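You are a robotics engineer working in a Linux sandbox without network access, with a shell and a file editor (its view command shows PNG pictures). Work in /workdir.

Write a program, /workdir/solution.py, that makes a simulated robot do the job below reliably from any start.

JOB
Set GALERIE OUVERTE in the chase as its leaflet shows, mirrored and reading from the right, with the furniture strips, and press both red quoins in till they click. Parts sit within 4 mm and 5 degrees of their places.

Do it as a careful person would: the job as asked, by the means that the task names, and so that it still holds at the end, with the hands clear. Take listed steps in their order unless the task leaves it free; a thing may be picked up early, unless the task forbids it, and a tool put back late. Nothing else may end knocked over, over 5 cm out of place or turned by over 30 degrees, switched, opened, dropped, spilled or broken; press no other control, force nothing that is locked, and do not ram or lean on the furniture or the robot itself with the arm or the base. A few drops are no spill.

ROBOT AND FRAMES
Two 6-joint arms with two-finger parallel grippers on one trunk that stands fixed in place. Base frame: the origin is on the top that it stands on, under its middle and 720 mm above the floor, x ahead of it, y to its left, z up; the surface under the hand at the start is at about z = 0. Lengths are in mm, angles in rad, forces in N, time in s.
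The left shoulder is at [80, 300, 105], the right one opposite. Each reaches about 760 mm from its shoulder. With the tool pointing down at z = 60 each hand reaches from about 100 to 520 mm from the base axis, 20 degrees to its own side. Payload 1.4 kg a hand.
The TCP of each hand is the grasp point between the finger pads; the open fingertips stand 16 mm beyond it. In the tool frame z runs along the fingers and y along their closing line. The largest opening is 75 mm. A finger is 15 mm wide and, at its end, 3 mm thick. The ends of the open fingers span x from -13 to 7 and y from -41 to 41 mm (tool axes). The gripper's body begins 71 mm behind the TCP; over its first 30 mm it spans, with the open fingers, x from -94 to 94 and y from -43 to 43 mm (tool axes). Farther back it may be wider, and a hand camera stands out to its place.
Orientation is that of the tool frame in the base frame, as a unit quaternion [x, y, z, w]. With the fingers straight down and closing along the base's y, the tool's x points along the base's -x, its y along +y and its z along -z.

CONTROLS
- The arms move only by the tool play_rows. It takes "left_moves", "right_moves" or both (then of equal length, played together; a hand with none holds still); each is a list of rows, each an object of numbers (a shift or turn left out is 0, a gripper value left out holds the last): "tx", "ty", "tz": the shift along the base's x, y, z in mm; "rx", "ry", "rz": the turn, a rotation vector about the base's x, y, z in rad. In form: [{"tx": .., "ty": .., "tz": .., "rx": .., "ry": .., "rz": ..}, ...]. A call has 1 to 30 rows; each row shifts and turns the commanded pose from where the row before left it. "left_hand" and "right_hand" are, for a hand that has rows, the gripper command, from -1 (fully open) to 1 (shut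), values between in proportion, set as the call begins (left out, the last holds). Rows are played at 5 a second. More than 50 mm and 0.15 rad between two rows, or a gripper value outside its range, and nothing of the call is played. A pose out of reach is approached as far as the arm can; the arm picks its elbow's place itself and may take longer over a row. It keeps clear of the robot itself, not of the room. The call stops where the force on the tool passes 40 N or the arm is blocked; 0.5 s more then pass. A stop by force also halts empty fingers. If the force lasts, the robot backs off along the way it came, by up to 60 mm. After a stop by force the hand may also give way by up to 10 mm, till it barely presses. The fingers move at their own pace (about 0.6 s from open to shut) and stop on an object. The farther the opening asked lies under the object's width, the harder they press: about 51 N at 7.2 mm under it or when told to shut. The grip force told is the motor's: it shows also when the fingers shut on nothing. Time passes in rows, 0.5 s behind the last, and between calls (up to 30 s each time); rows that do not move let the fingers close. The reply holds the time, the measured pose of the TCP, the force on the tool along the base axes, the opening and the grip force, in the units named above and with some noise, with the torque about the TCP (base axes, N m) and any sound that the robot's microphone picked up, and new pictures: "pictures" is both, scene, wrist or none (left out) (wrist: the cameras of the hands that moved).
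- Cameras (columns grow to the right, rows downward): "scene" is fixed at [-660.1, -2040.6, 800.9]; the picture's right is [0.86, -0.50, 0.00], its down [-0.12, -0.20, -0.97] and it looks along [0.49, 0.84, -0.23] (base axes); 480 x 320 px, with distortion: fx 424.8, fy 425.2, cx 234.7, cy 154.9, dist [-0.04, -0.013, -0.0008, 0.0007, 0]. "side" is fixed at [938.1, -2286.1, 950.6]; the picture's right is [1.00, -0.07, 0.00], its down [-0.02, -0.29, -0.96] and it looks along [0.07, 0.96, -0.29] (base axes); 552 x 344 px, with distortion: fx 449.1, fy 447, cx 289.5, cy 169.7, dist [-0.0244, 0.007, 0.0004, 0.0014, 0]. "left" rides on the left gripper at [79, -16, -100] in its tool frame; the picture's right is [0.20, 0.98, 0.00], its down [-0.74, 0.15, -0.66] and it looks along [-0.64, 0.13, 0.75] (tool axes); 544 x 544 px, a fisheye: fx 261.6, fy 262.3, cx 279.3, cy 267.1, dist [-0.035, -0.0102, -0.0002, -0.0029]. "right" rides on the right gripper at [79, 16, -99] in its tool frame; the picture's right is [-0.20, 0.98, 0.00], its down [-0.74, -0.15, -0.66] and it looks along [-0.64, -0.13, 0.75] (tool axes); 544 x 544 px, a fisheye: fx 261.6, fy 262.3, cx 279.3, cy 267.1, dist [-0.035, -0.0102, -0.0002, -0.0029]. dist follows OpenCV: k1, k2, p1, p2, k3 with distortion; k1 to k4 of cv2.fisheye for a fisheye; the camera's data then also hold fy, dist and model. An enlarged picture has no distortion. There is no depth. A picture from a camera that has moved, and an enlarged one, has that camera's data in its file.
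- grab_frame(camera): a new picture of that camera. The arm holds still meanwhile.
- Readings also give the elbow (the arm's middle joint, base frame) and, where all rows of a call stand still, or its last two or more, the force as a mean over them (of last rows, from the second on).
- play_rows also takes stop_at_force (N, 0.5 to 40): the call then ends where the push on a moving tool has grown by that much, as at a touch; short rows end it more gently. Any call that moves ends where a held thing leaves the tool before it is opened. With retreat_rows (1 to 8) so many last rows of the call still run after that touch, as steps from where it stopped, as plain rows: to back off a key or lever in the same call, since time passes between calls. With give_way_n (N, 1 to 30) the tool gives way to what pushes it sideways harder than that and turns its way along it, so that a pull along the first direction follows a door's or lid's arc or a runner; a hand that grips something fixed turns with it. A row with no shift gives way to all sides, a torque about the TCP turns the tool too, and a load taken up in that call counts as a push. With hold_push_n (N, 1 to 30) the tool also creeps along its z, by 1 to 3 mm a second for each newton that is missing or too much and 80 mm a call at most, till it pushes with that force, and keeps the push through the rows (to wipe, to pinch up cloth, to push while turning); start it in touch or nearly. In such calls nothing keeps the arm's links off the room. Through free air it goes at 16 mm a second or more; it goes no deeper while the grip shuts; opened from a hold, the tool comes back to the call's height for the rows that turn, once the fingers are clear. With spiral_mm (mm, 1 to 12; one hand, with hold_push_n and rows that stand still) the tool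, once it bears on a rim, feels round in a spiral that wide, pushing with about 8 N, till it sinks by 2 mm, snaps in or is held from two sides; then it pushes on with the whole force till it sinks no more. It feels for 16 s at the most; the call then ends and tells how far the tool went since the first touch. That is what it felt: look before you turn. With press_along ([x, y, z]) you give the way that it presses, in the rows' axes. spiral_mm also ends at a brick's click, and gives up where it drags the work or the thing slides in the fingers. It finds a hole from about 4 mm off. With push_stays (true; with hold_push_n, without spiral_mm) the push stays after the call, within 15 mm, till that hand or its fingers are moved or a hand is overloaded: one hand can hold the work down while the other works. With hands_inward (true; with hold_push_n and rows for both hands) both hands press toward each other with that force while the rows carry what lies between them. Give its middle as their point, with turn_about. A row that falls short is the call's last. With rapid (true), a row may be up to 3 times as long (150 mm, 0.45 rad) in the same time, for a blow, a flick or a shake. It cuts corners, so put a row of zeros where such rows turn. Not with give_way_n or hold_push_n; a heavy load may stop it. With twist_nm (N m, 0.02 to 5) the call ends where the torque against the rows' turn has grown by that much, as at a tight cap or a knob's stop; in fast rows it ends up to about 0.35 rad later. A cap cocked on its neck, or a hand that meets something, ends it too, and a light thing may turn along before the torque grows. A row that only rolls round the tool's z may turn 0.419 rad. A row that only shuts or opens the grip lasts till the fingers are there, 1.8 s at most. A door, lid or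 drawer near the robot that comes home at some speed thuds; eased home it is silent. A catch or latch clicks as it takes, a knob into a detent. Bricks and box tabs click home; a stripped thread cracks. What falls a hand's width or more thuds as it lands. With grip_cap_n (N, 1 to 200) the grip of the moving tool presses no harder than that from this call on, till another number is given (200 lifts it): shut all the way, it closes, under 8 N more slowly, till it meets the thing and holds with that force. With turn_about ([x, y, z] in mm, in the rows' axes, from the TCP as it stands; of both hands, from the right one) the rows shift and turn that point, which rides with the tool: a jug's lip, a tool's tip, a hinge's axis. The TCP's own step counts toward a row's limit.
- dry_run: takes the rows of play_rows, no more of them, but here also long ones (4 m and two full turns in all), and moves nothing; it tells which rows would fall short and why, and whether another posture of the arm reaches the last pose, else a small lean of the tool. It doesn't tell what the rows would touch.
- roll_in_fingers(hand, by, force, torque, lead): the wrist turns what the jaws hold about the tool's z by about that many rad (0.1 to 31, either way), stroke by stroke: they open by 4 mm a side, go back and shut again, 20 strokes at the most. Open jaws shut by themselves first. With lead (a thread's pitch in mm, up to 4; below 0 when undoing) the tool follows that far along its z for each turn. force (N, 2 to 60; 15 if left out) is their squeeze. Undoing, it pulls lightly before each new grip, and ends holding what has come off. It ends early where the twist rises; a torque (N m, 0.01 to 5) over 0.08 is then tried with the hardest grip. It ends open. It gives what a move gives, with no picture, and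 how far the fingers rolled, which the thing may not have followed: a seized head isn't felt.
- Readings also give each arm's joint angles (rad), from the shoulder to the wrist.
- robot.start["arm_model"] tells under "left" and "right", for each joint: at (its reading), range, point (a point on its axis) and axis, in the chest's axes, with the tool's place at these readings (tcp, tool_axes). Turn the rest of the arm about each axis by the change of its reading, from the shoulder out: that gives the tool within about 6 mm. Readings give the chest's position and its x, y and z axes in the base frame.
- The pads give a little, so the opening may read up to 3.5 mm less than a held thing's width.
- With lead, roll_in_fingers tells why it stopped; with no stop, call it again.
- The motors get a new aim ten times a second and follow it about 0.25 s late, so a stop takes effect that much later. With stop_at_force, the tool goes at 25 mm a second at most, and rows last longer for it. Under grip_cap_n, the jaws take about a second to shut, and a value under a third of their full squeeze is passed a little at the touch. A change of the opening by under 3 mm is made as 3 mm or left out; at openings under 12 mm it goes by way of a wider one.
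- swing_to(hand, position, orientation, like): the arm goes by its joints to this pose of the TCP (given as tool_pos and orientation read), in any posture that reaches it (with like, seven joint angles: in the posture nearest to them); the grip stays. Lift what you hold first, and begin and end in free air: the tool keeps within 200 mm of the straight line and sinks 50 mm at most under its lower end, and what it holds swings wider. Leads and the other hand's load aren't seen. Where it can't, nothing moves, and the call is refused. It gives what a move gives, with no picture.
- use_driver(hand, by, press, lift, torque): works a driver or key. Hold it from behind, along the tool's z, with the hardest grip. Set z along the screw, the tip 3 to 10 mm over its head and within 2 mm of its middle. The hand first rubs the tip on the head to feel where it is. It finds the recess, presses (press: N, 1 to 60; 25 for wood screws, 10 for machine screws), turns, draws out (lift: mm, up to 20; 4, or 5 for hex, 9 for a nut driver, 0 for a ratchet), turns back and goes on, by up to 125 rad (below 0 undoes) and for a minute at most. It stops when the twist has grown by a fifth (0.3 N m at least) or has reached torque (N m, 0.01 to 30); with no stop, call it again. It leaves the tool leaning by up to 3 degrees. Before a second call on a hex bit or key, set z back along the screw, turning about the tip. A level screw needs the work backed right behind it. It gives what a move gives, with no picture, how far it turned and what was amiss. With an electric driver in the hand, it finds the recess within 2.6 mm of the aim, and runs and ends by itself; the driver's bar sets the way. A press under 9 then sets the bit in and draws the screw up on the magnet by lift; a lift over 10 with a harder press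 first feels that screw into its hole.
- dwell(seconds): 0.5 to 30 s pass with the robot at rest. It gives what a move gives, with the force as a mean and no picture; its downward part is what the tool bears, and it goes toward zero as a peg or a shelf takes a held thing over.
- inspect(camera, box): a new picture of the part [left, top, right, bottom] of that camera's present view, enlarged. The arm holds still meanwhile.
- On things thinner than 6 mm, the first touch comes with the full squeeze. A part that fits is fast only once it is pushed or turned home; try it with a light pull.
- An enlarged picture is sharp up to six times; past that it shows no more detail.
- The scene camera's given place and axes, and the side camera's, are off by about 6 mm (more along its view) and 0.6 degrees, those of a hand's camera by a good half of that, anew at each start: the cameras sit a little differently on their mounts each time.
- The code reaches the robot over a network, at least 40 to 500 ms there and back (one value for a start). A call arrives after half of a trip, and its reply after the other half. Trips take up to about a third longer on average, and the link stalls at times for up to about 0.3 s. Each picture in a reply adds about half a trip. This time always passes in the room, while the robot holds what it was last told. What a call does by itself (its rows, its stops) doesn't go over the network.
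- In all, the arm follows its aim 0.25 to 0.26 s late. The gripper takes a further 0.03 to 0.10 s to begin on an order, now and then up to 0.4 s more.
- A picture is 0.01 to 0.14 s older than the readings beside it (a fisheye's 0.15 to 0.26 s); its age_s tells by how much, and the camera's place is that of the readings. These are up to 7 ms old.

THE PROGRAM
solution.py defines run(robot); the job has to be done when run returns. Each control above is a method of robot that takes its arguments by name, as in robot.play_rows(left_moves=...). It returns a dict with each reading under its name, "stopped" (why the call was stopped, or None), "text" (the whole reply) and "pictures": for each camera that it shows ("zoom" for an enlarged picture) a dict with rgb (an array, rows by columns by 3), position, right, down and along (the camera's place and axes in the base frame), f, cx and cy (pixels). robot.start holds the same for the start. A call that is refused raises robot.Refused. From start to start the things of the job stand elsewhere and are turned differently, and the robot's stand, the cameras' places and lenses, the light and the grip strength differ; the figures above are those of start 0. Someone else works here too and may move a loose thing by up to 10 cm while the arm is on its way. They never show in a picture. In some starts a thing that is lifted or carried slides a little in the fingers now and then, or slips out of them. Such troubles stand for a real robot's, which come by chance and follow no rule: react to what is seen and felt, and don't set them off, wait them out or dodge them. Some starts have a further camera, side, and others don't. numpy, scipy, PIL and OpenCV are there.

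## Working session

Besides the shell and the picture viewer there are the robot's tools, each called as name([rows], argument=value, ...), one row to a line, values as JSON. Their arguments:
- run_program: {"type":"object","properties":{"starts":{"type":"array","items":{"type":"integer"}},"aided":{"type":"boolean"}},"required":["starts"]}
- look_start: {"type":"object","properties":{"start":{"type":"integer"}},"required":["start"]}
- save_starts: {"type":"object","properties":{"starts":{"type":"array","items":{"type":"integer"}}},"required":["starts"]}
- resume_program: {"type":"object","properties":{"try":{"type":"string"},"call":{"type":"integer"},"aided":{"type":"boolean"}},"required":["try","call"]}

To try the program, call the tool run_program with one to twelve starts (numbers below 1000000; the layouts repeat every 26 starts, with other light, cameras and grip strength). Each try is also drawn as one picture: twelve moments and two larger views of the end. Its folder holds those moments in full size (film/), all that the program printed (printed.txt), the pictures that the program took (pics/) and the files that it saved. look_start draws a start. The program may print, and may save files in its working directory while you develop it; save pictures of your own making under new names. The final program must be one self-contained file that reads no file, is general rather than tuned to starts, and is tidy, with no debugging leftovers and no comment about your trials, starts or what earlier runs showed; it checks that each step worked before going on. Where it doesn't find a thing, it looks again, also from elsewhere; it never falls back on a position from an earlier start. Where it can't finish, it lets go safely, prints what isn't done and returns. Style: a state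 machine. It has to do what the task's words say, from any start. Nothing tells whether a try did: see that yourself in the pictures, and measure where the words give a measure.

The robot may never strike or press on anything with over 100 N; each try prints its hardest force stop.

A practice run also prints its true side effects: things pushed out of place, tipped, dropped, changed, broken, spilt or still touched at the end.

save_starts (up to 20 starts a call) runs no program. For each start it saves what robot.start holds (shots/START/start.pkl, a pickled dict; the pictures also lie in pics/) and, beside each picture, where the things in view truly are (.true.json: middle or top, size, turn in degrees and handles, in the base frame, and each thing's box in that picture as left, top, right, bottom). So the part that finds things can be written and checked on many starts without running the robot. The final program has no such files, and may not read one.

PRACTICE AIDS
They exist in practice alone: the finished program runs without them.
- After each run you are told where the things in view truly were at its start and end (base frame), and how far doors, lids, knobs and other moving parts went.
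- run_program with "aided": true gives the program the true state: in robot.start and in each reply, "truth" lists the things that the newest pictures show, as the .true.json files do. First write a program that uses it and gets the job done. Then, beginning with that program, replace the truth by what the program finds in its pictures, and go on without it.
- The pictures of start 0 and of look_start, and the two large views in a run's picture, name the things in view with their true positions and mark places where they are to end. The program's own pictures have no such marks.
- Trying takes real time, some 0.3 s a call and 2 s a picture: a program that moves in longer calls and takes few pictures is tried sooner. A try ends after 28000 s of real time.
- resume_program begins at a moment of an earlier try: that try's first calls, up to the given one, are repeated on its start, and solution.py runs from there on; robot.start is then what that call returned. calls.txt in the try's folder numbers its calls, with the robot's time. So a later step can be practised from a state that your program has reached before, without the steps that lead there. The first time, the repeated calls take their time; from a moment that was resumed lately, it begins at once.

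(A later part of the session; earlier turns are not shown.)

```bash
cd /workdir/dev && cat p3_arm.py && sed -n 1,300p p4_job.py
```

```text
# ---------------------------------------------------------------------------- the arms

DOWN = turn((0, np.pi, 0))
ROW_KEYS = ("tx", "ty", "tz", "rx", "ry", "rz")
FULL_OPENING = 75.0


def shifted(matrix, x=0.0, y=0.0, z=0.0):
    return pose((x, y, z)) @ matrix


def between(start, end, share):
    """A tool pose on the straight way from start to end, whose yaw never passes half a turn."""
    yaws = np.array([yaw_of(start), yaw_of(end)])
    leans = [difference(turn((0, 0, -yaw)) @ tool, DOWN)[3:] for yaw, tool in zip(yaws, (start, end))]
    weights = np.array([1 - share, share])
    position = weights @ (start[:3, 3], end[:3, 3])
    return flat(*position, weights @ yaws) @ turn(weights @ leans) @ DOWN


class Arm:
    """An arm that is moved by its tool's true pose.

    How far the readings are off that pose is learnt from the hand camera's pictures, as offsets
    of the joints, the base and the tool.
    """

    def __init__(self, robot, side):
        self.robot, self.side = robot, side
        model = robot.start["arm_model"][side]
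        self.real_joints = np.flatnonzero(np.any(model["axis"], axis=1))
        self.rest, self.limits, pivots, axes = (np.array(model[key], float)[self.real_joints]
                                                for key in ("at", "range", "point", "axis"))
        chest = pose(robot.start["chest position"], np.array(robot.start["chest axes"]).T)
        self.pivots = apply(chest, pivots)
        self.axes = axes @ chest[:3, :3].T / np.linalg.norm(axes, axis=1)[:, None]
        self.rest_tool = chest @ pose(model["tcp"], Rotation.from_matrix(np.array(model["tool_axes"]).T).as_matrix())
        self.has_clicked = False
        self.take(robot.start)
        self.unlearn()
        self.aim, self.unsure_of_aim = self.read, 0.3
        self.held, self.grip, self.width = None, None, 0.0
        self.given_mount = inverse(self.read) @ camera_pose(robot.start["pictures"][side])
        self.mount, self.mounts = self.given_mount, []
        self.view_in(robot.start["pictures"][side])

    def take(self, reply):
        rotation = Rotation.from_quat(reply[self.side + "_orientation"]).as_matrix()
        self.read = pose(reply[self.side + "_tool_pos"], rotation)
        self.joints = np.array(reply[self.side + "_joint angles"])[self.real_joints]
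        self.opening = reply[self.side + "_grip_width"]
        self.force = np.array(reply[self.side + "_contact_force"])
        self.has_clicked |= any(sound in str(reply.get("heard")) for sound in ("snap", "click"))
        self.reply = reply

    def has_lost_hold(self):
        return self.held is not None and self.opening < self.width - 5

    def view_in(self, picture):
        """The view in a new picture.  The first few with open fingers also tell where the camera sits."""
        if self.opening > FULL_OPENING - 1 and len(self.mounts) < 5:
            view = View(picture, self.tool @ self.mount, self.mount, self.opening)
            self.mounts.append(mount_by_fingers(view, self.given_mount, self.opening)[:3, 3])
            self.mount = pose(np.median(self.mounts, axis=0), self.given_mount[:3, :3])
        return View(picture, self.tool @ self.mount, self.mount, self.opening)

    # ---- kinematics

    def forward(self, joints):
        """The tool's pose at these joint angles, and how it moves with each of them."""
        frame, lines = np.eye(4), []
        turns = Rotation.from_rotvec(self.axes * (joints - self.rest)[:, None]).as_matrix()
        for pivot, axis, rotation in zip(self.pivots, self.axes, turns):
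            lines.append((apply(frame, pivot), frame[:3, :3] @ axis))
            frame = frame @ pose(pivot - rotation @ pivot, rotation)
        tool = frame @ self.rest_tool
        pivots, axes = np.array(lines).transpose(1, 0, 2)
        return tool, np.c_[np.cross(axes, tool[:3, 3] - pivots), axes].T

    def joints_for(self, tool):
        """The joint angles for this reading of the tool's pose, or None beyond the arm's length."""
        joints = self.rest.copy()
        joints[0] = np.arctan2(*(tool[:3, 3] - self.pivots[0])[1::-1])
        joints[5] = joints[0] - yaw_of(tool)
        for _ in range(15):
            reached, jacobian = self.forward(joints)
            step = np.linalg.lstsq(jacobian, difference(tool, reached), rcond=None)[0]
            joints = joints + step / max(1.0, np.abs(step).max() / 0.4)
            if np.abs(step).max() < 1e-3:
                return joints
        return None

    def reaches(self, tool, margin=0.04):
        joints = self.joints_for(self.reading_for(tool))
        return joints is not None and np.all(np.abs(joints - self.limits.mean(axis=1))
                                             < np.ptp(self.limits, axis=1) / 2 - margin)

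    # ---- readings and truth

    def _influence(self, joints):
        tool, jacobian = self.forward(joints)
        of_base = np.eye(6)
        of_base[:3, 3:] = np.cross(np.eye(3), tool[:3, 3] - self.pivots[0]).T
        return np.c_[jacobian, jacobian * jacobian[2] / 300, jacobian * (joints - self.rest),
                     of_base, np.kron(np.eye(2), tool[:3, :3])]

    def error_at(self, joints):
        nearness = np.exp(-np.sum((joints - self.seen_at) ** 2) / 0.5)
        return self._influence(joints) @ self.offsets + nearness * self.remainder

    def unlearn(self):
        spread = np.r_[[0.03] * 6, [0.012] * 6, [0.004] * 6, 8, 8, 5, 0.01, 0.01, 0.02, 2, 2, 2, 0.01, 0.01, 0.01]
        self.offsets, self.doubt = np.zeros(len(spread)), np.diag(spread ** 2)
        self.seen_at, self.remainder = self.joints, np.zeros(6)

    def learn(self, tool):
        """Takes in where a picture has shown the tool to be."""
        error, influence = difference(tool, self.read), self._influence(self.joints)
        noise = np.diag(np.array([0.8, 0.8, 0.6, 0.007, 0.007, 0.007]) ** 2)
        gain = np.linalg.solve(influence @ self.doubt @ influence.T + noise, influence @ self.doubt).T
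        self.offsets = self.offsets + gain @ (error - influence @ self.offsets)
        self.doubt = self.doubt - gain @ influence @ self.doubt
        self.seen_at, self.remainder = self.joints, error - influence @ self.offsets

    @property
    def tool(self):
        return nudged(self.read, self.error_at(self.joints))

    def reading_for(self, tool):
        reading = tool
        for _ in range(2):
            joints = self.joints_for(reading)
            reading = nudged(tool, -self.error_at(self.joints if joints is None else joints))
        return reading

    # ---- moving

    def play(self, aims, opening=None, **options):
        """Plays one row for each commanded pose; tells whether they all ran."""
        for first in range(0, len(aims), 30):
            batch = aims[first:first + 30]
            rows = [dict(zip(ROW_KEYS, difference(aim, before).tolist()))
                    for before, aim in zip([self.aim] + batch, batch)]
            if opening is not None:
                options[self.side + "_hand"] = float(np.clip(1 - 2 * opening / FULL_OPENING, -1, 1))
            self.take(self.robot.play_rows(**{self.side + "_moves": rows}, **options))
            if self.held is not None:
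                self.held.pose = self.tool @ self.grip
            if self.reply["stopped"] or "out of reach" in self.reply["text"]:
                self.aim, self.unsure_of_aim = self.read, 1.0
                return False
            self.aim = batch[-1]
        return True

    def move(self, tool, pace=40.0, opening=None, **options):
        """Goes straight to a pose, by at most about pace mm a row, and slows down toward its end."""
        start, goal = self.aim, self.reading_for(tool)
        step = difference(goal, start)
        turning = max(length(step[3:]), abs(yaw_of(goal) - yaw_of(start)))
        count = max(int(np.ceil(max(length(step[:3]) / pace, turning / 0.135))), 1)
        shares = np.minimum(np.r_[np.arange(1, count), count - 0.3, count, count] / count, 1)
        return self.play([between(start, goal, share) for share in shares], opening, **options)

    def fly(self, tool, pace=40.0, opening=None):
        """A move through free air, after which the distance to the command is the arm's sag."""
        if not self.move(tool, pace, opening):
            return False
        self.aim = nudged(self.aim, self.unsure_of_aim * difference(self.read, self.aim))
        self.unsure_of_aim = max(self.unsure_of_aim / (1 + self.unsure_of_aim), 0.12)
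        return True

    def settle(self, tool, tolerance):
        """Makes up for the joints' friction by commanding a little beyond the pose."""
        goal, most = self.reading_for(tool), np.array([7, 7, 7, 0.03, 0.03, 0.03])
        for share in (1.0, 0.7, 0.7, 0.7, 0.7):
            missing = difference(tool, self.tool)
            if np.all(np.abs(missing[:3]) < tolerance) and length(missing[3:]) < 0.015:
                break
            beyond = np.clip(difference(self.aim, goal) + share * missing, -most, most)
            if not self.play([nudged(goal, beyond)] * 2):
                return False
        return True

    def set_fingers(self, opening):
        return self.play([self.aim], opening)


# ---------------------------------------------------------------------------- the forme

LETTER_GAP = 0.27


@dataclass(eq=False)
class Slot:
    """A part's place in the chase's frame.

    The part is lowered a little off its place, shoved against its neighbour while it is held, and
    pushed home once the finger on its far side is out.  Where it only just fits, it is shoved at
    the entry height, over the rim and with its leading edge tilted down, and lowered afterwards.
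    slack is the sum of the small gaps between it and the start of its line.
    """
    kind: str
    place: np.ndarray
    shove: np.ndarray
    push: np.ndarray
    entry: float = 0.0
    tilt: float = 0.0
    slack: float = 0.0
    part: Thing = None
    checked: bool = False
    checked_again: bool = False
    presses: int = 0
    clicked: bool = False

    @property
    def rest_height(self):
        return BOARD_TOP + FLOOR + QUOIN_PROUD * (self.kind == "quoin")


def forme():
    """The slots in the leaflet's order, each line reading from the right."""
    thickness, short_length, _ = BAR_SIZE["short strip"]
    far, right = HOLLOW[0] / 2, thickness - HOLLOW[1] / 2
    slots = [Slot("short strip", flat(far - short_length / 2, right - thickness / 2, FLOOR, np.pi / 2),
                  AHEAD, RIGHTWARD)]
    for word in ("GALERIE", "OUVERTE"):
        edge = right
        for count, letter in enumerate(word, 1):
            edge += LETTER_GAP + LETTER_WIDTH[letter]
            place = flat(far - LETTER_DEPTH / 2, edge - LETTER_WIDTH[letter] / 2, FLOOR)
            slots.append(Slot(letter, place, RIGHTWARD, AHEAD, slack=count * LETTER_GAP))
        slots[-1].entry = 15.0
        far -= LETTER_DEPTH + thickness
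        slots.append(Slot("long strip", flat(far + thickness / 2, right + BAR_SIZE["long strip"][1] / 2, FLOOR),
                          RIGHTWARD, AHEAD, entry=12.5, tilt=0.05))
    return slots + [Slot("quoin", flat(far - BAR_SIZE["quoin"][0] / 2, seat, FLOOR), AHEAD, np.zeros(3),
                         entry=13.5, tilt=0.08) for seat in SEATS]


# ---------------------------------------------------------------------------- routes

TRAVEL_HEIGHT = 72.0    # of the empty tool
CARRY_HEIGHT = 48.0     # of a carried part's underside
HOVER = 34.0            # of the tool over where it grips or lets go


@dataclass
class Route:
    """A way to move a part: hold is the tool's pose in the part's frame.  The goal lies in the
    chase's frame if the route ends in the part's slot, and else in the board's."""
    arm: Arm
    part: Thing
    hold: np.ndarray
    opening: float
    goal: np.ndarray
    into_chase: bool


def at_height(matrix, height):
    return shifted(matrix, z=height - matrix[2, 3])


def upright(part):
    return flat(*(part.centre - UP * part.size[2] / 2), yaw_of(part.pose))


def width_held(part, hold):
    return np.abs(hold[:3, 1]) @ part.size


def holds_for(part, setting):
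    """The ways to hold a part.  In the chase there is room for the fingers on two sides only."""
    across, along = [np.pi / 2, -np.pi / 2], [0.0, np.pi]
    yaws, other_yaws = (along, across) if part.kind == "quoin" else (across, along)
    if setting:
        clear_of_neighbour = max(0.0, 10.5 - part.size[1] / 2)
        tips = (5.0, 8.0) if "strip" in part.kind else (7.0, 11.0) if part.is_letter else (8.5, 11.5)
        return [flat(0, clear_of_neighbour, height + TIP, yaw) @ DOWN for height in tips for yaw in yaws]
    offsets = (0, 35, -35) if "strip" in part.kind else (0,)
    return [flat(0, offset, height, yaw) @ turn((0, lean, 0)) @ pose(TIP * UP) @ DOWN
            for height in (5.0, 11.0) for lean in (0, 0.35, -0.35) for offset in offsets
            for yaw in (yaws if "strip" in part.kind else yaws + other_yaws)]


def finger_points(opening, margin):
    """Points all over the ends of both fingers, grown by a margin, in the tool's frame."""
    return [(x, side * (opening / 2 + y), height + margin)
            for height, back, front, thickness in np.linspace(*FINGER[:2], 10)
            for x in np.linspace(back - margin, front + margin, 8)
            for y in (0, thickness + margin) for side in (-1, 1)]


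def opening_for(scene, part, place, hold):
    """An opening with which the fingers get down beside a part at a place, or None."""
    for room, margin in ((22, 3.0), (14, 2.0), (9, 1.0), (6, 0.0)):
        opening = min(width_held(part, hold) + room, FULL_OPENING)
        if scene.is_clear(apply(place @ hold, finger_points(opening, margin)), part):
            return opening
    return None


def works_at(arm, tool, margin=0.025):
    """Tells whether an arm reaches a pose and the air above it, this far from its joints' limits."""
    return arm.reaches(tool, margin) and arm.reaches(shifted(tool, z=HOVER + 2), margin)


def setting_route(scene, arm, part, place, slot, margin=0.025):
    """The route that takes a part from a place straight to its slot, or None."""
    half_turns = (0, 1) if "strip" in part.kind else (0,)
    for hold, half_turn in itertools.product(holds_for(part, True), half_turns):
        goal = slot.place @ turn(half_turn * np.pi * UP)
        faces_well = abs(yaw_of(goal @ hold) - np.pi / 4) < 1
        if faces_well and works_at(arm, place @ hold, margin) and works_at(arm, scene.chase.pose @ goal @ hold):
            opening = opening_for(scene, part, place, hold)
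            if opening:
                return Route(arm, part, hold, opening, goal, True)
    return None


def free_places(scene, part, toward):
    """Places on the board with room around a part, those on its way to a pose first."""
    spots = apply(scene.board.pose, square_grid(BOARD_TOP * UP, 15, 25.0).reshape(-1, 3))
    yaws = np.arange(-4, 4) * np.pi / 4

    def detour(option):
        spot, yaw = option
        turning = abs(wrap(yaw - yaw_of(toward))) + 0.5 * abs(wrap(yaw - yaw_of(part.pose)))
        return length(spot - part.centre) + 1.3 * length(spot - toward[:3, 3]) + 60 * turning
    for spot, yaw in sorted(itertools.product(spots, yaws), key=detour):
        stand_in = part.at(flat(*spot, yaw))
        on_board = apply(inverse(scene.board.pose), np.c_[stand_in.corners(12), np.zeros(4)])
        if (np.all(np.abs(on_board) < scene.board.size / 2)
                and scene.is_free(stand_in.corners(22), part)):
            yield stand_in.pose


def passing_route(scene, arms, part, slot):
    """A route to a free place from which the right hand can set the part with ease, or None."""
    for hold, arm in itertools.product(holds_for(part, False), arms.values()):
        opening = works_at(arm, upright(part) @ hold) and opening_for(scene, part, upright(part), hold)
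        for place in free_places(scene, part, scene.chase.pose @ slot.place) if opening else []:
            if works_at(arm, place @ hold, 0.075) and setting_route(scene, arms["right"], part, place, slot, 0.075):
                return Route(arm, part, hold, opening, place, False)
    return None


def route_for(scene, arms, parts, slot):
    """The simplest route that brings one of these parts to its slot or nearer to it, or None."""
    routes = itertools.chain((setting_route(scene, arms["right"], part, upright(part), slot) for part in parts),
                             (passing_route(scene, arms, part, slot) for part in parts))
    return next(filter(None, routes), None)


# ---------------------------------------------------------------------------- the job

PARKED = {"left": flat(300, 310, 90, -0.8) @ DOWN, "right": flat(290, -270, 90, 1.0) @ DOWN}
BACK_OFF, GAP, BEYOND = 4.0, 8.5, 3.5
MOST_TRIES = 16     # at one slot, counting pushes, detours and troubles
MOST_PRESSES = 4
# Ways in which a held part may have slid: along the tool's x and z, and about its y.
SLIDES = ((0, 0, 0), (0, 5, 0), (0, 10, 0), (7, 0, 0), (-7, 0, 0),
          (0, 0, 0.2), (0, 0, -0.2), (0, 3, 0.4), (0, 3, -0.4))
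SURVEYS = ((0, 0.0), (40, 0.7), (-40, -0.7), (0, 1.3))      # shift outward and yaw of each round's views


class Trouble(Exception):
    """A step has not gone as it should, and the job has to recover."""


class State(enum.Enum):
    FIND_BOARD = enum.auto()
    SURVEY = enum.auto()
    CHOOSE = enum.auto()
    PICK = enum.auto()
    PUT_ASIDE = enum.auto()
    SET = enum.auto()
    CHECK = enum.auto()
    PUSH = enum.auto()
    INSPECT = enum.auto()
    PRESS = enum.auto()
    RECOVER = enum.auto()
    FINISH = enum.auto()
    DONE = enum.auto()


class Job:
    """The state machine: each state is the method of its name, and returns the next state."""

    def __init__(self, robot):
        self.robot = robot
        self.arms = {side: Arm(robot, side) for side in ("right", "left")}
        self.arm = self.arms["right"]
        self.scene = None
        self.slots, self.amiss = forme(), []
        self.slot = self.route = None
        self.tries = self.surveys = self.unclear_looks = self.failed_looks = 0

    def step(self, state):
        if self.tries >= MOST_TRIES:
            state = State.FINISH
        try:
            return getattr(self, state.name.lower())()
        except (Trouble, self.robot.Refused) as trouble:
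            print(f"{state.name}: {trouble}")
            self.tries += 1
            if state is State.FINISH:
                return State.FINISH if self.tries < MOST_TRIES + 3 else State.DONE
            return State.RECOVER if self.scene else State.FINISH

    # ---- moving

    def use(self, arm):
        """Makes an arm the working one, with the other out of its way."""
        for other in self.arms.values():
            if other is not arm and length(difference(other.tool, PARKED[other.side])[:3]) > 30:
                self.arm = other
                self.travel(PARKED[other.side])
        self.arm = arm

    def expect(self, ran):
        if self.arm.has_lost_hold():
            raise Trouble(f"the {self.arm.held.kind} has slipped out of the fingers")
        if not ran:
            raise Trouble(self.arm.reply["stopped"] or "a pose was out of reach")

    def rise(self, height):
        if self.arm.tool[2, 3] < height - 6:
            self.expect(self.arm.fly(at_height(self.arm.tool, height), 15))

    def travel(self, tool, opening=None):
        self.rise(min(tool[2, 3], TRAVEL_HEIGHT))
        self.expect(self.arm.fly(tool, 30 if self.arm.held else 40, opening))

    def overview(self, spot, yaw):
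        """Goes high over a spot with open fingers, leaning outward to spare the wrist's range."""
        outward = np.r_[spot[:2] - self.arm.pivots[0, :2], 0]
        lean = turn(0.15 * np.cross(outward, UP) / length(outward))
        for inward, height in ((0, 115), (0, 95), (30, 90), (60, 90), (100, 90)):
            place = np.r_[spot[:2], height] - inward * outward / length(outward)
            tool = pose(place) @ lean @ turn(yaw * UP) @ DOWN
            if self.arm.reaches(tool, 0.05):
                return self.travel(tool, FULL_OPENING)
        raise Trouble("there is no way to look from above")

    def creep(self, tool, pace, tolerance=None):
        """Moves slowly to a pose among the things; gives how far the tool ends from it."""
        self.expect(self.arm.move(tool, pace))
        if tolerance:
            self.expect(self.arm.settle(tool, tolerance))
        return difference(self.arm.tool, tool)[:3]

    def release(self, room):
        arm, part = self.arm, self.arm.held
        arm.held = None
        self.expect(arm.set_fingers(arm.width + room))
        self.rise(TRAVEL_HEIGHT - 6)
        return part

    def place_nearby(self):
        """Another free place on the board that the working hand can put its part on."""
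        arm = self.arm
        for place in free_places(self.scene, arm.held, arm.held.pose):
            if length((place - arm.held.pose)[:2, 3]) > 30 and works_at(arm, place @ inverse(arm.grip)):
                return place
        raise Trouble("there is no free place on the board")

    def setting_pose(self, shove, height, tilt=0.0):
        """The tool's pose with the held part this far beyond its slot and over the chase's floor."""
        slot = self.slot
        step = np.r_[shove * slot.shove - GAP * slot.push + height * UP, tilt * np.cross(UP, slot.shove)]
        return self.scene.chase.pose @ nudged(self.route.goal, step) @ inverse(self.arm.grip)

    # ---- looking

    def view(self):
        reply = self.robot.grab_frame(camera=self.arm.side)
        return self.arm.view_in(reply["pictures"][self.arm.side])

    def look(self, unsure=None):
        """Takes a picture, and brings the scene, the tool's pose and the grip up to date.

        unsure is a part that may have slid from where it is thought to be.
        """
        arm, scene, view = self.arm, self.scene, self.view()
        held = [arm.held] if arm.held else []
        found = scene.locate(view, held)
        self.failed_looks = 0 if found else self.failed_looks + 1
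```

```bash
cd /workdir/dev && sed -n 300,700p p4_job.py; cat wrap.py inj.py stub.py ../solution.py
```

```text
        self.failed_looks = 0 if found else self.failed_looks + 1
        if not found:
            raise Trouble("the picture doesn't show the things that it should")
        arm.learn(view.pose @ inverse(arm.mount))
        if unsure:
            before = unsure.pose
            found[unsure] = best_fit(view, scene.without(unsure), unsure, [(before, SLID, 0)])
            if found[unsure].share < 0.5:
                unsure.pose = before
        if arm.held:
            found[arm.held] = self.measure_grip(view)
        scene.forget_missing(view, held, found)
        scene.discover(view, held)
        return view, found

    def look_at_chase(self, unsure=None):
        was = self.scene.chase
        view, found = self.look(unsure)
        if self.scene.chase is not was:
            raise Trouble("the chase is not where it was")
        return view, found

    def measure_grip(self, view):
        """Finds how the held part sits between the fingers, where it may have slid or swung."""
        arm, axes = self.arm, np.abs(self.arm.tool[:3, :3])
        spread = np.r_[axes @ (4, 0.6, 4), axes @ (0.012, 0.1, 0.012)]
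        guesses = [(arm.tool @ pose((x, 0, z)) @ turn((0, swing, 0)) @ arm.grip, spread, 0.08 * any((x, z, swing)))
                   for x, z, swing in SLIDES]
        found = best_fit(view, self.scene.things, arm.held, guesses, 0.92)
        if found.share > 0.5:
            arm.grip = inverse(arm.tool) @ arm.held.pose
        arm.held.pose = arm.tool @ arm.grip
        return found

    def confirm(self, part):
        """Makes sure from close by that a loose part is what and where it was thought to be."""
        scene, planned = self.scene, upright(part)
        view, found = self.look(part)
        letters = [(list(LETTER_WIDTH), 8)]
        read = part.is_letter and part in scene.loose and identify(view, scene.without(part), part.pose[:3, 3], letters)
        if read and not is_alike(read, part):
            scene.add(read)
            raise Trouble(f"what was taken for an upright {part.kind} reads otherwise")
        if not read and min(found[part].share, found[part].both_ways + 0.15) < 0.5:
            scene.loose = [other for other in scene.loose if other is not part]
        if part not in scene.loose or length(difference(upright(part), planned) * (1, 1, 1, 0, 0, 60)) > 8:
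            raise Trouble(f"the {part.kind} is not where it was")

    # ---- judging

    def needed(self):
        return Counter(slot.kind for slot in self.slots if not slot.part)

    def at_hand(self):
        return Counter(part.kind for part in self.scene.loose)

    def missing(self):
        """The kinds of thing that are still needed and whose whereabouts are not known."""
        return list(self.needed() - self.at_hand()) + ["chase"] * (not self.scene.chase)

    def misplacement(self, slot, part):
        """How far a part is off a slot, as a shift and a turn in the chase's frame."""
        error = difference(inverse(self.scene.chase.pose) @ upright(part), slot.place)
        error[5] = wrap(error[5], np.pi if part.kind in BAR_SIZE else 2 * np.pi)
        return error

    def is_within(self, slot, part, shift, angle):
        """Tells whether a part lies on the chase's floor, this near to a slot."""
        error = self.misplacement(slot, part)
        return error[2] < 5 and length(error[:2]) < shift and abs(error[5]) < angle

    def is_pushable(self, slot, part):
        return part.kind != "quoin" and self.is_within(slot, part, 18, 0.25)

    def is_home(self, slot):
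        error = self.misplacement(slot, slot.part)[:3]
        if slot.kind == "quoin":
            return slot.clicked or (self.is_within(slot, slot.part, 3.5, 0.06) and abs(error[1]) < 1.3)
        return self.is_within(slot, slot.part, 3.2, 0.045) and -error @ slot.shove < 2.8 and -error @ slot.push < 1.6

    def correct(self, slot, axes):
        """Takes a slot's part to lie flat, and at its place along and about some of the chase's axes."""
        chase, step = self.scene.chase.pose, -self.misplacement(slot, slot.part) * axes
        slot.part.pose = chase @ nudged(inverse(chase) @ upright(slot.part), step)

    def fill(self, slot, part):
        self.scene.loose = [other for other in self.scene.loose if other is not part]
        self.scene.set.append(part)
        slot.part = part

    def reopen(self, slot, is_seen):
        self.scene.set.remove(slot.part)
        if is_seen:
            self.scene.add(slot.part)
        slot.part, slot.checked, slot.clicked = None, False, False

    # ---- states

    def find_board(self):
        """Finds the board with both cameras, and ties both arms to its frame."""
        read, seen = [], []
        for arm, side in zip(self.arms.values(), (-1, 1)):
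            self.arm, camera = arm, None
            arm.unlearn()
            for x, y in ((280, 310), (280, 390), (350, 310), (240, 310), (380, 400), (300, 220)):
                self.overview(np.array([x, side * y]), 0.0)
                view = self.view()
                eye, camera = view.eye[:2], camera_over_board(view)
                if camera is not None:
                    break
            else:
                raise Trouble("the board is not to be seen")
            read.append(complex(*eye))
            seen.append(camera)
        on_board = [complex(*camera[:2, 3]) for camera in seen]
        yaw = np.angle((read[1] - read[0]) / (on_board[1] - on_board[0]))
        middle = np.mean(read) - np.exp(1j * yaw) * np.mean(on_board)
        self.scene = Scene(MODELS["board"].at(flat(middle.real, middle.imag, 0, yaw)))
        for arm, camera in zip(self.arms.values(), seen):
            arm.learn(self.scene.board.pose @ camera @ inverse(arm.mount))
        self.surveys = self.failed_looks = 0
        return State.SURVEY

    def survey(self):
        """Looks over the board until all that is needed is found, from other places each time."""
        shift, yaw = SURVEYS[self.surveys]
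        self.surveys += 1
        misread = self.at_hand() - self.needed()
        self.scene.loose = [part for part in self.scene.loose if part.kind not in misread]
        for side, (x, y) in itertools.product((-1, 1), ((-45, 270), (60, 270), (35, 130), (-45, 90))):
            if self.missing():
                self.use(self.arms["right" if side < 0 else "left"])
                self.overview(apply(self.scene.board.pose, (x, side * (y + shift), 0)), -side * yaw)
                self.look()
        return State.CHOOSE

    def choose(self):
        """Picks the next slot, a part for it and the way to bring it there."""
        scene = self.scene
        self.slot = slot = next((slot for slot in self.slots if not slot.checked), None)
        may_survey = self.surveys < len(SURVEYS)
        if not scene.chase:
            return State.SURVEY if may_survey else State.FINISH
        if not slot or slot.part:
            return State.CHECK if slot else State.INSPECT
        if slot.kind in self.missing() and may_survey:
            return State.SURVEY
        parts = sorted((part for part in scene.loose if part.kind == slot.kind),
                       key=lambda part: length(part.centre - scene.chase.centre))
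        if parts and self.is_pushable(slot, parts[0]):
            self.fill(slot, parts[0])
            return State.CHECK
        self.route = route_for(scene, self.arms, parts, slot)
        if self.route:
            self.surveys = 0
            return State.PICK
        scene.loose = [part for part in scene.loose if part not in parts]
        return State.SURVEY if may_survey else State.FINISH

    def pick(self):
        """Goes over the route's part, makes sure of it and grips it."""
        route, scene, part = self.route, self.scene, self.route.part
        self.use(route.arm)
        arm = self.arm
        self.travel(shifted(upright(part) @ route.hold, z=HOVER), route.opening)
        self.confirm(part)
        if not scene.chase:
            raise Trouble("the chase is not where it was")
        if not opening_for(scene, part, upright(part), route.hold):
            raise Trouble(f"there is no room for the fingers at the {part.kind}")
        if length(self.creep(upright(part) @ route.hold, 12, (1.5, 1.5, 1.5))) > 5:
            raise Trouble(f"the fingers don't get down beside the {part.kind}")
        arm.width = width_held(part, route.hold)
        self.expect(arm.set_fingers(0))
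        if abs(arm.opening + 0.7 - arm.width) > 2.5:
            self.expect(arm.set_fingers(route.opening))
            raise Trouble(f"the fingers have not shut on the {part.kind}")
        squared = difference(inverse(arm.tool) @ part.pose, inverse(route.hold)) * (1, 0, 1, 0, 1, 0)
        arm.held, arm.grip = part, nudged(inverse(route.hold), squared)
        scene.loose.remove(part)
        return State.SET if route.into_chase else State.PUT_ASIDE

    def put_aside(self):
        """Stands the held part on a free place of the board."""
        arm, goal = self.arm, self.route.goal
        self.travel(at_height(goal, CARRY_HEIGHT) @ inverse(arm.grip))
        self.look()
        if not self.scene.is_free(arm.held.at(goal).corners(15)) or not works_at(arm, goal @ inverse(arm.grip), 0):
            raise Trouble("the place on the board won't do")
        early = self.creep(goal @ inverse(arm.grip), 12, (3, 3, 1.5))[2]
        if early > 14:
            raise Trouble(f"the {arm.held.kind} doesn't get down to the board")
        if early > 4:
            self.creep(shifted(goal, z=early - 2) @ inverse(arm.grip), 12)
        part = self.release(12)
        part.pose = flat(*part.pose[:2, 3], BOARD_TOP, yaw_of(part.pose))
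        self.scene.add(part)
        self.tries += 1
        return State.CHOOSE

    def set(self):
        """Lowers the held part beside its slot, shoves it against its neighbour and lets go."""
        arm, scene, slot, tool = self.arm, self.scene, self.slot, self.setting_pose
        self.travel(tool(-BACK_OFF, CARRY_HEIGHT - BOARD_TOP - FLOOR))
        self.look_at_chase()
        slide = difference(arm.grip, inverse(self.route.hold))
        if abs(slide[2]) > 5 or abs(slide[4]) > 0.13 or ("strip" not in slot.kind and abs(slide[0]) > 4.5):
            raise Trouble(f"the {slot.kind} has slid in the fingers")
        back, before = BACK_OFF, self.slots[self.slots.index(slot) - 1]
        if arm.held.is_letter and before.kind in LETTER_WIDTH:
            back += max(0.0, -self.misplacement(before, before.part)[:3] @ slot.shove)
        self.creep(tool(-back, LETTER_HEIGHT + 3, slot.tilt), 12, (1.2, 1.2, 3))
        if self.creep(tool(-back, slot.entry + 0.5, slot.tilt), 9, (1.5, 1.5, 1.5 if slot.entry else 3))[2] > 5:
            raise Trouble(f"the {slot.kind} meets something on its way down")
        self.creep(tool(slot.slack + BEYOND, slot.entry + 0.5, slot.tilt), 4)
        if slot.kind == "quoin":
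            self.line_up_quoin()
        elif slot.entry and self.creep(tool(slot.slack + BEYOND - 1, -1.5), 5, (9, 9, 5))[2] > 7.5:
            raise Trouble(f"the {slot.kind} doesn't go in")
        self.fill(slot, self.release(12 if slot.kind == "quoin" else 4))
        slot.part.pose = at_height(upright(slot.part), slot.rest_height)
        return State.CHECK

    def line_up_quoin(self):
        """Holds the quoin just over the two ridges of its seat, and centres it between them."""
        if self.creep(self.setting_pose(0.5, 5), 5, (9, 9, 2.5))[2] > 4:
            raise Trouble("the quoin doesn't go in")
        self.look_at_chase()
        self.expect(self.arm.settle(self.setting_pose(-0.5, 5), (3, 0.4, 1.5)))

    def check(self):
        """Looks how the part lies: it is at home, or wants a push, or has to be taken up again."""
        slot, scene, part = self.slot, self.scene, self.slot.part
        if self.arm.side == "left" or length((part.centre - self.arm.tool[:3, 3])[:2]) > 60:
            self.use(self.arms["right"])
            self.overview(part.centre, 0.8)
        view, found = self.look_at_chase(part)
        foot = (*part.centre[:2], slot.rest_height)
        seen = part if found[part].share > 0.6 else identify(view, scene.without(part), foot, [([part.kind], 15)], 0)
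        self.unclear_looks = 0 if seen else (self.unclear_looks + 1) % 3
        if self.unclear_looks:
            raise Trouble(f"the {part.kind} doesn't show clearly")
        if not seen and not scene.may_be_there(view, [], part):
            self.reopen(slot, False)
            raise Trouble(f"the {part.kind} is not in its slot")
        part.pose = (seen or part).pose
        if slot.kind == "long strip" and self.is_pushable(slot, part):
            self.correct(slot, (0, 1, 0, 0, 0, 0))      # on the floor it has no play along its length
        if not self.is_home(slot) and self.tries < MOST_TRIES - 4:
            self.tries += 1
            if self.is_pushable(slot, part):
                return State.PUSH
            if route_for(scene, self.arms, [part], slot):
                self.reopen(slot, True)
                return State.CHOOSE
        slot.checked, self.tries = True, 0
        return State.CHOOSE

    def push(self):
        """Pushes the part to its stop, with the flat of the shut fingertips."""
        slot, part = self.slot, self.slot.part
        error = self.misplacement(slot, part)[:3] * (1, 1, 0)
        way = slot.shove if -error @ slot.shove > 2.8 and not slot.entry else slot.push
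        lag = -error @ way
        face = slot.place[:3, 3] + error - way * (np.abs(way @ slot.place[:3, :3]) @ part.size / 2)
        room = np.abs(way[:2]) @ HOLLOW / 2 + face @ way

        def tool(advance, height):
            yaw = np.arctan2(way[1], way[0]) + np.pi / 2
            return self.scene.chase.pose @ flat(*(face + advance * way + (height + TIP) * UP), yaw) @ DOWN
        start = -min(11.0, room / 2)
        self.travel(tool(start, LETTER_HEIGHT + 8), 0)
        if room < 20:
            self.creep(tool(start, LETTER_HEIGHT + 2), 9, (1.2, 3, 3))
        if self.creep(tool(start, 7), 9, (2.5, 2.5, 2))[2] > 8:
            raise Trouble(f"the fingertips don't get down beside the {part.kind}")
        self.creep(tool(lag - 5 + BEYOND, 7), 5)
        self.correct(slot, np.r_[np.abs(way[:2]), 1, 0, 0, 1])
        self.creep(tool(lag - 5 - BACK_OFF, 8), 10)
        self.rise(TRAVEL_HEIGHT)
        return State.CHECK

    def inspect(self):
        """Looks over the whole forme, before the quoins are pressed and afterwards."""
        scene = self.scene
        self.use(self.arms["right"])
        self.overview(apply(scene.chase.pose, 25 * AHEAD), 0.0)
        _, found = self.look_at_chase()
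        self.amiss = [slot for slot in self.slots if not self.is_within(slot, slot.part, 3.8, 0.08)
                      or (found[slot.part].sight > 30 and found[slot.part].share < 0.35)]
        for slot in self.amiss:
            if not slot.checked_again:
                slot.checked, slot.checked_again = False, True
                return State.CHOOSE
        self.slot = next((slot for slot in self.slots
                          if slot.kind == "quoin" and not slot.clicked and slot.presses < MOST_PRESSES), None)
        return State.PRESS if self.slot else State.FINISH

    def press(self):
        """Presses a quoin down, harder step by step, until it clicks."""
        arm, slot = self.arm, self.slot

        def tool(height):
            return upright(slot.part) @ flat(0, 0, slot.part.size[2] + TIP + height, np.pi / 2) @ DOWN
        self.travel(tool(22), 0)
        self.look_at_chase()
        self.creep(tool(5), 8, (1.5, 1.5, 3))
        arm.has_clicked, slot.presses = False, slot.presses + 1
        for depth in range(10, 60, 4):
            if not arm.move(tool(-depth), 4):
                arm.aim = shifted(arm.aim, z=-5)
                break
            if arm.has_clicked or arm.force[2] > 37:
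                break
        arm.move(tool(0), 12)
        slot.clicked = arm.has_clicked
        self.travel(tool(35))
        if slot.clicked:
            slot.part.pose = at_height(slot.part.pose, BOARD_TOP + FLOOR)
            return State.INSPECT
        if slot.presses < MOST_PRESSES and route_for(self.scene, self.arms, [slot.part], slot):
            self.reopen(slot, True)
        raise Trouble("the quoin has not clicked")

    def recover(self):
        """Gets the hand out from among the things, puts down what it holds or else looks anew."""
        arm = self.arm
        if arm.has_lost_hold():
            arm.held = None
        if arm.held:
            self.rise(arm.tool[2, 3] + CARRY_HEIGHT - arm.held.pose[2, 3])
            self.route.goal = self.place_nearby()
            return State.PUT_ASIDE
        self.rise(TRAVEL_HEIGHT)
        if self.failed_looks > 2 and not self.scene.set:
            return State.FIND_BOARD
        self.overview(arm.tool[:3, 3], (0.0, 0.8, yaw_of(arm.tool))[self.tries % 3])
        self.look()
        return State.CHOOSE

    def finish(self):
        """Puts down what is still held, and draws both hands back."""
        arm = self.arm
        if arm.held and not arm.has_lost_hold():
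            place = self.place_nearby()
            self.travel(at_height(place, CARRY_HEIGHT) @ inverse(arm.grip))
            arm.move(place @ inverse(arm.grip), 8)
            self.release(12)
        arm.held = None
        for arm in self.arms.values():
            self.arm = arm
            self.travel(shifted(PARKED[arm.side], z=30), FULL_OPENING)
        return State.DONE

    def undone(self):
        """What is not done, in words."""
        faults = []
        for number, slot in enumerate(self.slots, 1):
            fault = ("is not set" if not slot.part else "doesn't sit in its place" if slot in self.amiss
                     else "has not clicked" if slot.kind == "quoin" and not slot.clicked else None)
            if fault:
                faults.append(f"part {number} ({slot.kind}) {fault}")
        return faults


def run(robot):
    job, state = Job(robot), State.FIND_BOARD
    while state is not State.DONE:
        state = job.step(state)
    print("Not done: " + "; ".join(job.undone()) if job.undone() else "The forme is set and locked.")
"""dev wrapper: logging, look dumps, checkpoints"""
from harness import *
from dbg import *
import time,traceback
N={'look':0}
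def install(robot):
    Job=M.Job
    for name in('creep','travel','rise'):
        def mk(name,f):
            def g(s,target,*a,**k):
                n=robot.n
                try: return f(s,target,*a,**k)
                finally:
                    A=s.arm
                    if robot.n>n and name!='rise': print('    %-6s c%d(%d) %s err'%(name,robot.n,robot.n-n,A.side[0]),(difference(A.tool,target)*DEG).round(1),'aim-rd',difference(A.aim,A.read)[:3].round(1),'F',A.force,'w',A.opening)
            return g
        setattr(Job,name,mk(name,getattr(Job,name)))
    look0=Job.look; view0=Job.view
    def view(s):
        v=view0(s); s._v=v; N['look']+=1; A=s.arm
        sc=s.scene
        d=dict(pic=v.picture,pose=v.pose,mount=A.mount,opening=A.opening,side=A.side,read=A.read,joints=A.joints,call=robot.n,
               things=[(t.kind,t.pose,RESTING if t is not sc.board else KNOWN) for t in sc.things] if sc else [],held=(A.held.kind,A.tool@A.grip) if A.held else None,nset=len(sc.set) if sc else 0)
        pickle.dump(d,open('l%03d.pkl'%robot.n,'wb')); return v
    def look(s,unsure=None):
        A=s.arm; before=A.tool; old={t:t.pose for t in s.scene.things}; g0=A.grip; t0=time.process_time()
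        v,q=look0(s,unsure); n=sum(a for a,b,_ in q.values())
        print('  look c%d n %d %.2f innov'%(robot.n,n,sum(a*b for a,b,_ in q.values())/n),(difference(A.tool,before)*DEG).round(1),'%.1fs'%(time.process_time()-t0),
              'low:',['%s %d %.2f'%(t.kind,a,b) for t,(a,b,_) in q.items() if a>30 and b<.6])
        if A.held: print('     held',A.held.kind,np.array(q[A.held]),(difference(A.grip,g0)*DEG).round(1))
        for t in [unsure] if unsure else []: print('     unsure',t.kind,np.array(q[t]),(difference(t.pose,old[t])*DEG).round(1))
        for t in s.scene.things:
            if t not in old: print('     NEW',t.kind,t.pose[:3,3].round(0),'%.0f'%np.degrees(yaw_of(t.pose)))
        for t in old:
            if t not in s.scene.things: print('     GONE',t.kind,t.pose[:3,3].round(0),np.array(q[t]))
        cv2.imwrite('v%03d.jpg'%robot.n,draw(v,s.scene.things+([A.held] if A.held else []))[...,::-1])
        return v,q
    Job.view=view; Job.look=look
def run(robot,**k):
    out=sys.stdout; sys.stdout=open('log.txt','w',buffering=1)
    try: r=run1(robot,**k)
    except Exception: r=traceback.format_exc(); print(r)
    sys.stdout.close(); sys.stdout=out; print(r)
def run1(robot,ck=None,upto=None,hook=None):
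    robot=Proxy(robot,0); install(robot)
    if ck:
        job,state,robot.n=load(ck,robot)
        for a in job.arms.values(): a.take(robot.start)
    else: job,state=M.Job(robot),State.FIND_BOARD
    while state is not State.DONE:
        job._v=None
        for a in job.arms.values(): a.reply={k:v for k,v in a.reply.items() if k!='pictures'}
        if state in(State.CHOOSE,State.SET,State.RECOVER,State.PRESS,State.CHECK): dump((job,state,robot.n),'ck%03d_%s.pkl'%(robot.n,state.name),robot)
        t0=time.process_time(); old=state
        print('== %s c%d t%.0f'%(state.name,robot.n,robot.t),(job.slot.kind,job.slots.index(job.slot)) if job.slot and state is not State.CHOOSE else '')
        if hook: state=hook(job,state,robot) or state
        state=job.step(state)
        if old is State.CHOOSE and state is State.PICK:
            r=job.route; print('   route',r.arm.side,r.part.kind,r.part.pose[:2,3].round(),'toolyaw %.0f'%np.degrees(yaw_of(r.part.pose@r.hold)),'open',r.opening,'chase' if r.into_chase else ('aside',r.goal[:2,3].round(),round(np.degrees(yaw_of(r.goal)))),'%.1fs'%(time.process_time()-t0))
        if old is State.CHECK and job.slot.part and job.scene.chase: print('   off slot',(job.misplacement(job.slot,job.slot.part)*DEG).round(1))
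        if old is State.INSPECT and job.scene.chase and all(s.part for s in job.slots): print('   INSPECT',[s.kind for s in job.amiss],'worst',np.abs([job.misplacement(s,s.part)*DEG for s in job.slots]).max(0).round(1))
        if upto and state is State.CHOOSE and sum(s.part is not None for s in job.slots)>=upto: break
    print('RESULT',job.undone() or 'all done','t %.0f'%robot.t)
    return '%s t %.0f'%(job.undone()[:3] or 'all done',robot.t)
"""dev fault injection for the recovery code: opens the fingers during a chosen carry"""
import wrap
from dbg import *
def drop_during(job,share,opening=None):
    """the next travel with a held part lets go after this share of the way"""
    orig=job.travel
    def travel(tool,op=None):
        A=job.arm
        if not A.held: return orig(tool,op)
        del job.travel
        job.rise(min(tool[2,3],TRAVEL_HEIGHT))
        start,goal=A.aim,A.reading_for(tool); n=max(int(length(difference(goal,start)[:3])/30),2)
        aims=[between(start,goal,s) for s in np.arange(1,n+1)/n]; k=int(round(share*n))
        rows=[dict(zip(ROW_KEYS,difference(a,b).tolist())) for b,a in zip([start]+aims,aims)]
        w=A.opening
        if k>2: A.play(aims[:k-2])
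        A.play(aims[max(k-2,0):],w+8); print('   INJECTED drop of',A.held.kind,'at about',(aims[min(k,n-1)])[:2,3].round())
        A.play([A.aim],0); job.expect(True)
    job.travel=travel
def random_drops(p,seed=0):
    import random; rnd=random.Random(seed)
    def hook(job,state,robot):
        if not hasattr(hook,'r'): hook.r=random.Random(str(robot.start['left_tool_pos'])+str(seed))
        if state in(State.SET,State.PUT_ASIDE) and job.tries<4 and hook.r.random()<p: drop_during(job,hook.r.uniform(.05,1))
    return hook
import sys
sys.path.insert(0,'/workdir/dev')
import wrap
def run(robot): wrap.run(robot)
import sys
sys.path.insert(0,'/workdir/dev')
import wrap,inj
def run(robot): wrap.run(robot,hook=inj.random_drops(0.45))
```

```bash
cd /workdir/dev && cat sub.py harness.py t_fall.py t_plan.py dig.sh && sed -n 1,60p dbg.py
```

```text
def sub(f,*pairs):
    s=open(f).read()
    for a,b in pairs:
        assert s.count(a)==1,(f,a,s.count(a))
        s=s.replace(a,b)
    open(f,'w').write(s)
import sys,pickle,time,os
sys.path.insert(0,'/workdir/dev')
import numpy as np, cv2
class Proxy:
    """counts calls, keeps a log"""
    def __init__(s,robot,n=0): s._r=robot; s.n=n; s.start=robot.start; s.Refused=robot.Refused; s.t=robot.start.get('time_s',0)
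    def __getattr__(s,k):
        f=getattr(s._r,k)
        def g(**kw):
            r=f(**kw); s.n+=1; s.t=r.get('time_s',s.t)
            if r.get('stopped') or 'out of reach' in r['text']: print('   !! call',s.n,k,'STOPPED',r['stopped'],[l for l in r['text'].split('\n') if 'reach' in l])
            for l in r['text'].split('\n'):
                if 'heard' in l.lower(): print('   !! call',s.n,l,r.get('right_contact_force'))
            s.last=r
            return r
        return g
def dump(obj,name,robot):
    class P(pickle.Pickler):
        def persistent_id(s,o): return 'robot' if o is robot else None
    with open(name,'wb') as f: P(f).dump(obj)
def load(name,robot):
    class U(pickle.Unpickler):
        def persistent_load(s,i): return robot
    with open(name,'rb') as f: return U(f).load()
from dbg import *
import re,time
TRUTH={10:('A',(314,-79,32)),11:('G',(288,-268,30)),12:('L',(294,-290,25)),13:('A',(313,-42,32))}
TUMBLING=np.array([5,5,5,.15,.15,.15])
I=[]
for s,(kind,c) in TRUTH.items():
    T=open('../runs/025_start%d/log.txt'%s).read(); T=T[T.rfind('INJECTED'):]; n=0
    for call in map(int,re.findall(r'look c(\d+)',T)):
        v,sc,held=loadscene('../runs/025_start%d/l%03d.pkl'%(s,call)); sc.loose=[p for p in sc.loose if p.kind!=kind]
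        if not v.is_clear(v.project(np.array([c])))[0] or length(v.eye-c)>300: continue
        q=sc.locate(v,[]); W=sc.things; n+=1
        if n>5: break
        sp=sorted(strange_spots(v,W),key=lambda x:length((x[0]-c)[:2]))
        if not sp: print(s,call,'no spot'); continue
        spot=sp[0][0]; ray=(spot-v.eye)/length(spot-v.eye); d=cast(W,v.eye,ray[None])[0][0]; cen=v.eye+ray*(d+14/ray[2])
        t0=time.time(); R=search_fallen(v,W,kind,cen,18); t1=time.time(); out=[]
        for g,t in R:
            f=best_fit(v,W,t,[(t.pose,TUMBLING,0)]); out.append((g*f.share,g,f,t))
        out.sort(key=lambda o:-o[0])
        print(s,call,'d%.0f'%length(v.eye-c),'spot',(cen-c).round(),sp[0][1],'%.1fs %.1fs'%(t1-t0,time.time()-t1))
        for m,g,f,t in out[:3]: print('      %.0f %.0f'%(m,g),np.array(f),(t.centre-c).round(),'up',t.pose[2,:3].round(2),'z',t.pose[:3,2].round(2))
        t=out[0][3]; im=draw(v,W+[t],4,[t],False); u=4*(543-v.project(t.centre[None])[0]).astype(int); im=cv2.copyMakeBorder(im,200,200,200,200,0)
        I.append(im[u[1]:u[1]+400,u[0]:u[0]+400])
mont(I,5)
from dbg import *
import time,json
class Rb: pass
rng=np.random.default_rng(0)
for s in map(int,sys.argv[1:]):
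    r=Rb(); r.start=pickle.load(open('/workdir/shots/%d/start.pkl'%s,'rb')); job=Job(r)
    import glob
    tr={}
    for f in glob.glob('/workdir/shots/%d/pics/*.true.json'%s):
        j=json.load(open(f))
        for t in (j if isinstance(j,list) else j['things']):
            if 'chase' in t['name']: tr=t
    c=tr['centre']; F=flat(c[0],c[1],0,D(tr['yaw']+90))@inverse(flat(288,-114,0))
    W=world0()
    for t in W: t.pose=F@t.pose
    sc=job.scene=Scene(W[-1]); sc.chase=[t for t in W if t.kind=='chase'][0]; sc.loose=[t for t in W[:-1] if t is not sc.chase]
    out=[]; t0=time.time()
    while True:
        st=job.choose()
        if st is not State.PICK: break
        R=job.route
        if R.into_chase: R.part.pose=sc.chase.pose@R.goal; sc.loose.remove(R.part); sc.set.append(R.part); job.slot.part=R.part; out.append(R.part.kind[:5])
        else:
            lean=np.degrees(np.arccos(-R.hold[2,2])); out.append('[%s%s%s %d,%d,%d]'%(R.arm.side[0],' lean' if lean>5 else '',' off' if abs(R.hold[1,3])>20 else '',*R.goal[:2,3],np.degrees(yaw_of(R.goal)))); R.part.pose=R.goal
    print(s,c,st.name,'%.1fs'%(time.time()-t0),' '.join(out))
#!/bin/bash
# digest of a run
for d in "$@"; do echo "=== $d"; f=/workdir/runs/$d/log.txt
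awk '/^== CHOOSE/{c=1} c' $f | grep -E "^[A-Z_]+:|INJECTED|NEW|GONE|!!|RESULT|  INSPECT|== SURVEY" | cut -c1-150 | head -40
python3 - $f <<'PY'
import sys,re
L=open(sys.argv[1]).read().split('\n'); out=[]; last=None; n=0
for l in L:
    if l.startswith('== CHECK'): k=l.split("('")[1].split("'")[0][:5]; n+=1
    if 'off slot' in l: last=[float(x) for x in re.findall(r'-?\d+\.?\d*',l)]
    if l.startswith('== CHOOSE') and last: out.append('%s(%.1f,%.1f,%.0f)%s'%(k,last[0],last[1],last[5],'' if n<3 else 'x%d'%n)); last=None; n=0
print(' '.join(out))
big=[l.strip()[:80] for l in L if l.startswith('     held') and max(abs(float(x)) for x in re.findall(r'-?\d+\.?\d*',l.split('] [')[1]))>3]
print('big grip changes:',big)
PY
done
import sys, pickle; sys.path.insert(0,'/workdir/dev')
import main as M
from main import *
np.set_printoptions(precision=2,suppress=True,linewidth=200)
def campose(p):
    R=np.array([p['right'],p['down'],p['along']],float).T
    U,_,V=np.linalg.svd(R); return pose(p['position'],U@V)
def toolpose(r,h): return pose(r[h+'_tool_pos'],Rotation.from_quat(r[h+'_orientation']).as_matrix())
def mkview(e):
    p=list(e['r']['pictures'].values())[0]; C=campose(p); h=e['hand']; Tl=toolpose(e['last'],h)
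    m=inverse(Tl)@C; mi=inverse(m); mi[:3,3]={'right':(-1.52,-4.8,129.5),'left':(-3.5,-4.95,124.7)}[h]; v=View(p,C,inverse(mi),e['last'][h+'_grip_width']); v.mount=inverse(mi); v.read=C.copy(); v.tool=Tl; v.q=np.array(e['last'][h+'_joint angles']); v.hand=h
    return v
def draw(v,things,s=2,wanted=None,mask=True):
    im=cv2.resize(v.picture['rgb'],None,fx=s,fy=s,interpolation=cv2.INTER_CUBIC).copy()
    if mask:
        cs,_=cv2.findContours(cv2.resize(v.clear,None,fx=s,fy=s,interpolation=cv2.INTER_NEAREST),cv2.RETR_LIST,cv2.CHAIN_APPROX_NONE)
        cv2.drawContours(im,cs,-1,(0,120,255),1)
    o,_,P,px,n,ch,w=expected_edges(v,things,wanted or things)
    if len(o):
        pl,me=find_edges(v,px,n,ch,2)
        ok=((np.abs(pl)<1)&(me>0.15)).any(1)
        for u,k in zip(px,ok):
            c=np.round((u+0.5)*s-0.5).astype(int); im[c[1]:c[1]+2,c[0]:c[0]+2]=(0,255,0) if k else (255,0,255)
    return im[::-1,::-1]
def mont(I,c,o='/tmp/m.png',s=1):
    I=[cv2.resize(i,None,fx=s,fy=s,interpolation=cv2.INTER_AREA) for i in I]; I+=[I[0]*0]*(-len(I)%c)
    cv2.imwrite(o,np.vstack([np.hstack(I[i:i+c]) for i in range(0,len(I),c)])[...,::-1])
def rect(v,z,x0,x1,y0,y1,s):
    xs=np.arange(x1,x0,-1/s); ys=np.arange(y1,y0,-1/s); X,Y=np.meshgrid(xs,ys,indexing='ij')
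    uv=v.project(np.c_[X.ravel(),Y.ravel(),np.full(X.size,z)]).astype(np.float32).reshape(*X.shape,2)
    return cv2.remap(v.picture['rgb'],uv[...,0],uv[...,1],cv2.INTER_CUBIC)
D=np.radians
START0=[('G',229,-344,-3),('A',307,251,0),('L',309,-344,3),('E',389,-344,-1),('R',227,251,2),('I',229,-404,-2),('E',387,316,1),('O',308,-284,-2),('U',387,251,1),('V',227,316,-3),('E',307,316,0),('R',388,-284,3),('T',228,-284,-1),('E',309,-404,2),('long strip',423,96,0),('long strip',423,-134,0),('short strip',473,216,0),('chase',288,-114,0),('quoin',459,-284,0),('quoin',459,-374,0)]
def world0(): return [Thing(k,flat(x,y,12,D(a))) for k,x,y,a in START0]+[Thing('board',flat(347.3,-43.3,0))]
FIX=np.zeros(6); CAM=np.array([8,8,8,.06,.06,.06])
def loadlook(f):
    d=pickle.load(open(f,'rb')); v=View(d['pic'],d['pose'],d['mount'],d['opening'])
    W=[Thing(k,p) for k,p,_ in d['things']]; sp={t:s for t,(_,_,s) in zip(W,d['things']) if s is not None}; sp[v]=np.array([3,3,3,.02,.02,.02]); v.d=d
    return v,W,sp
DEG=np.array([1,1,1,57.3,57.3,57.3])
def loadscene(f):
    v,W,sp=loadlook(f); d=v.d
    if not W: return None
    sc=Scene(W[0]); ch=[t for t in W if t.kind=='chase']
    if ch: sc.chase=ch[0]; i=W.index(sc.chase); sc.loose=W[1:i]; sc.set=W[i+1:]
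    else: sc.loose=W[1:]
    return v,sc,([Thing(*d['held'])] if d['held'] else [])
```

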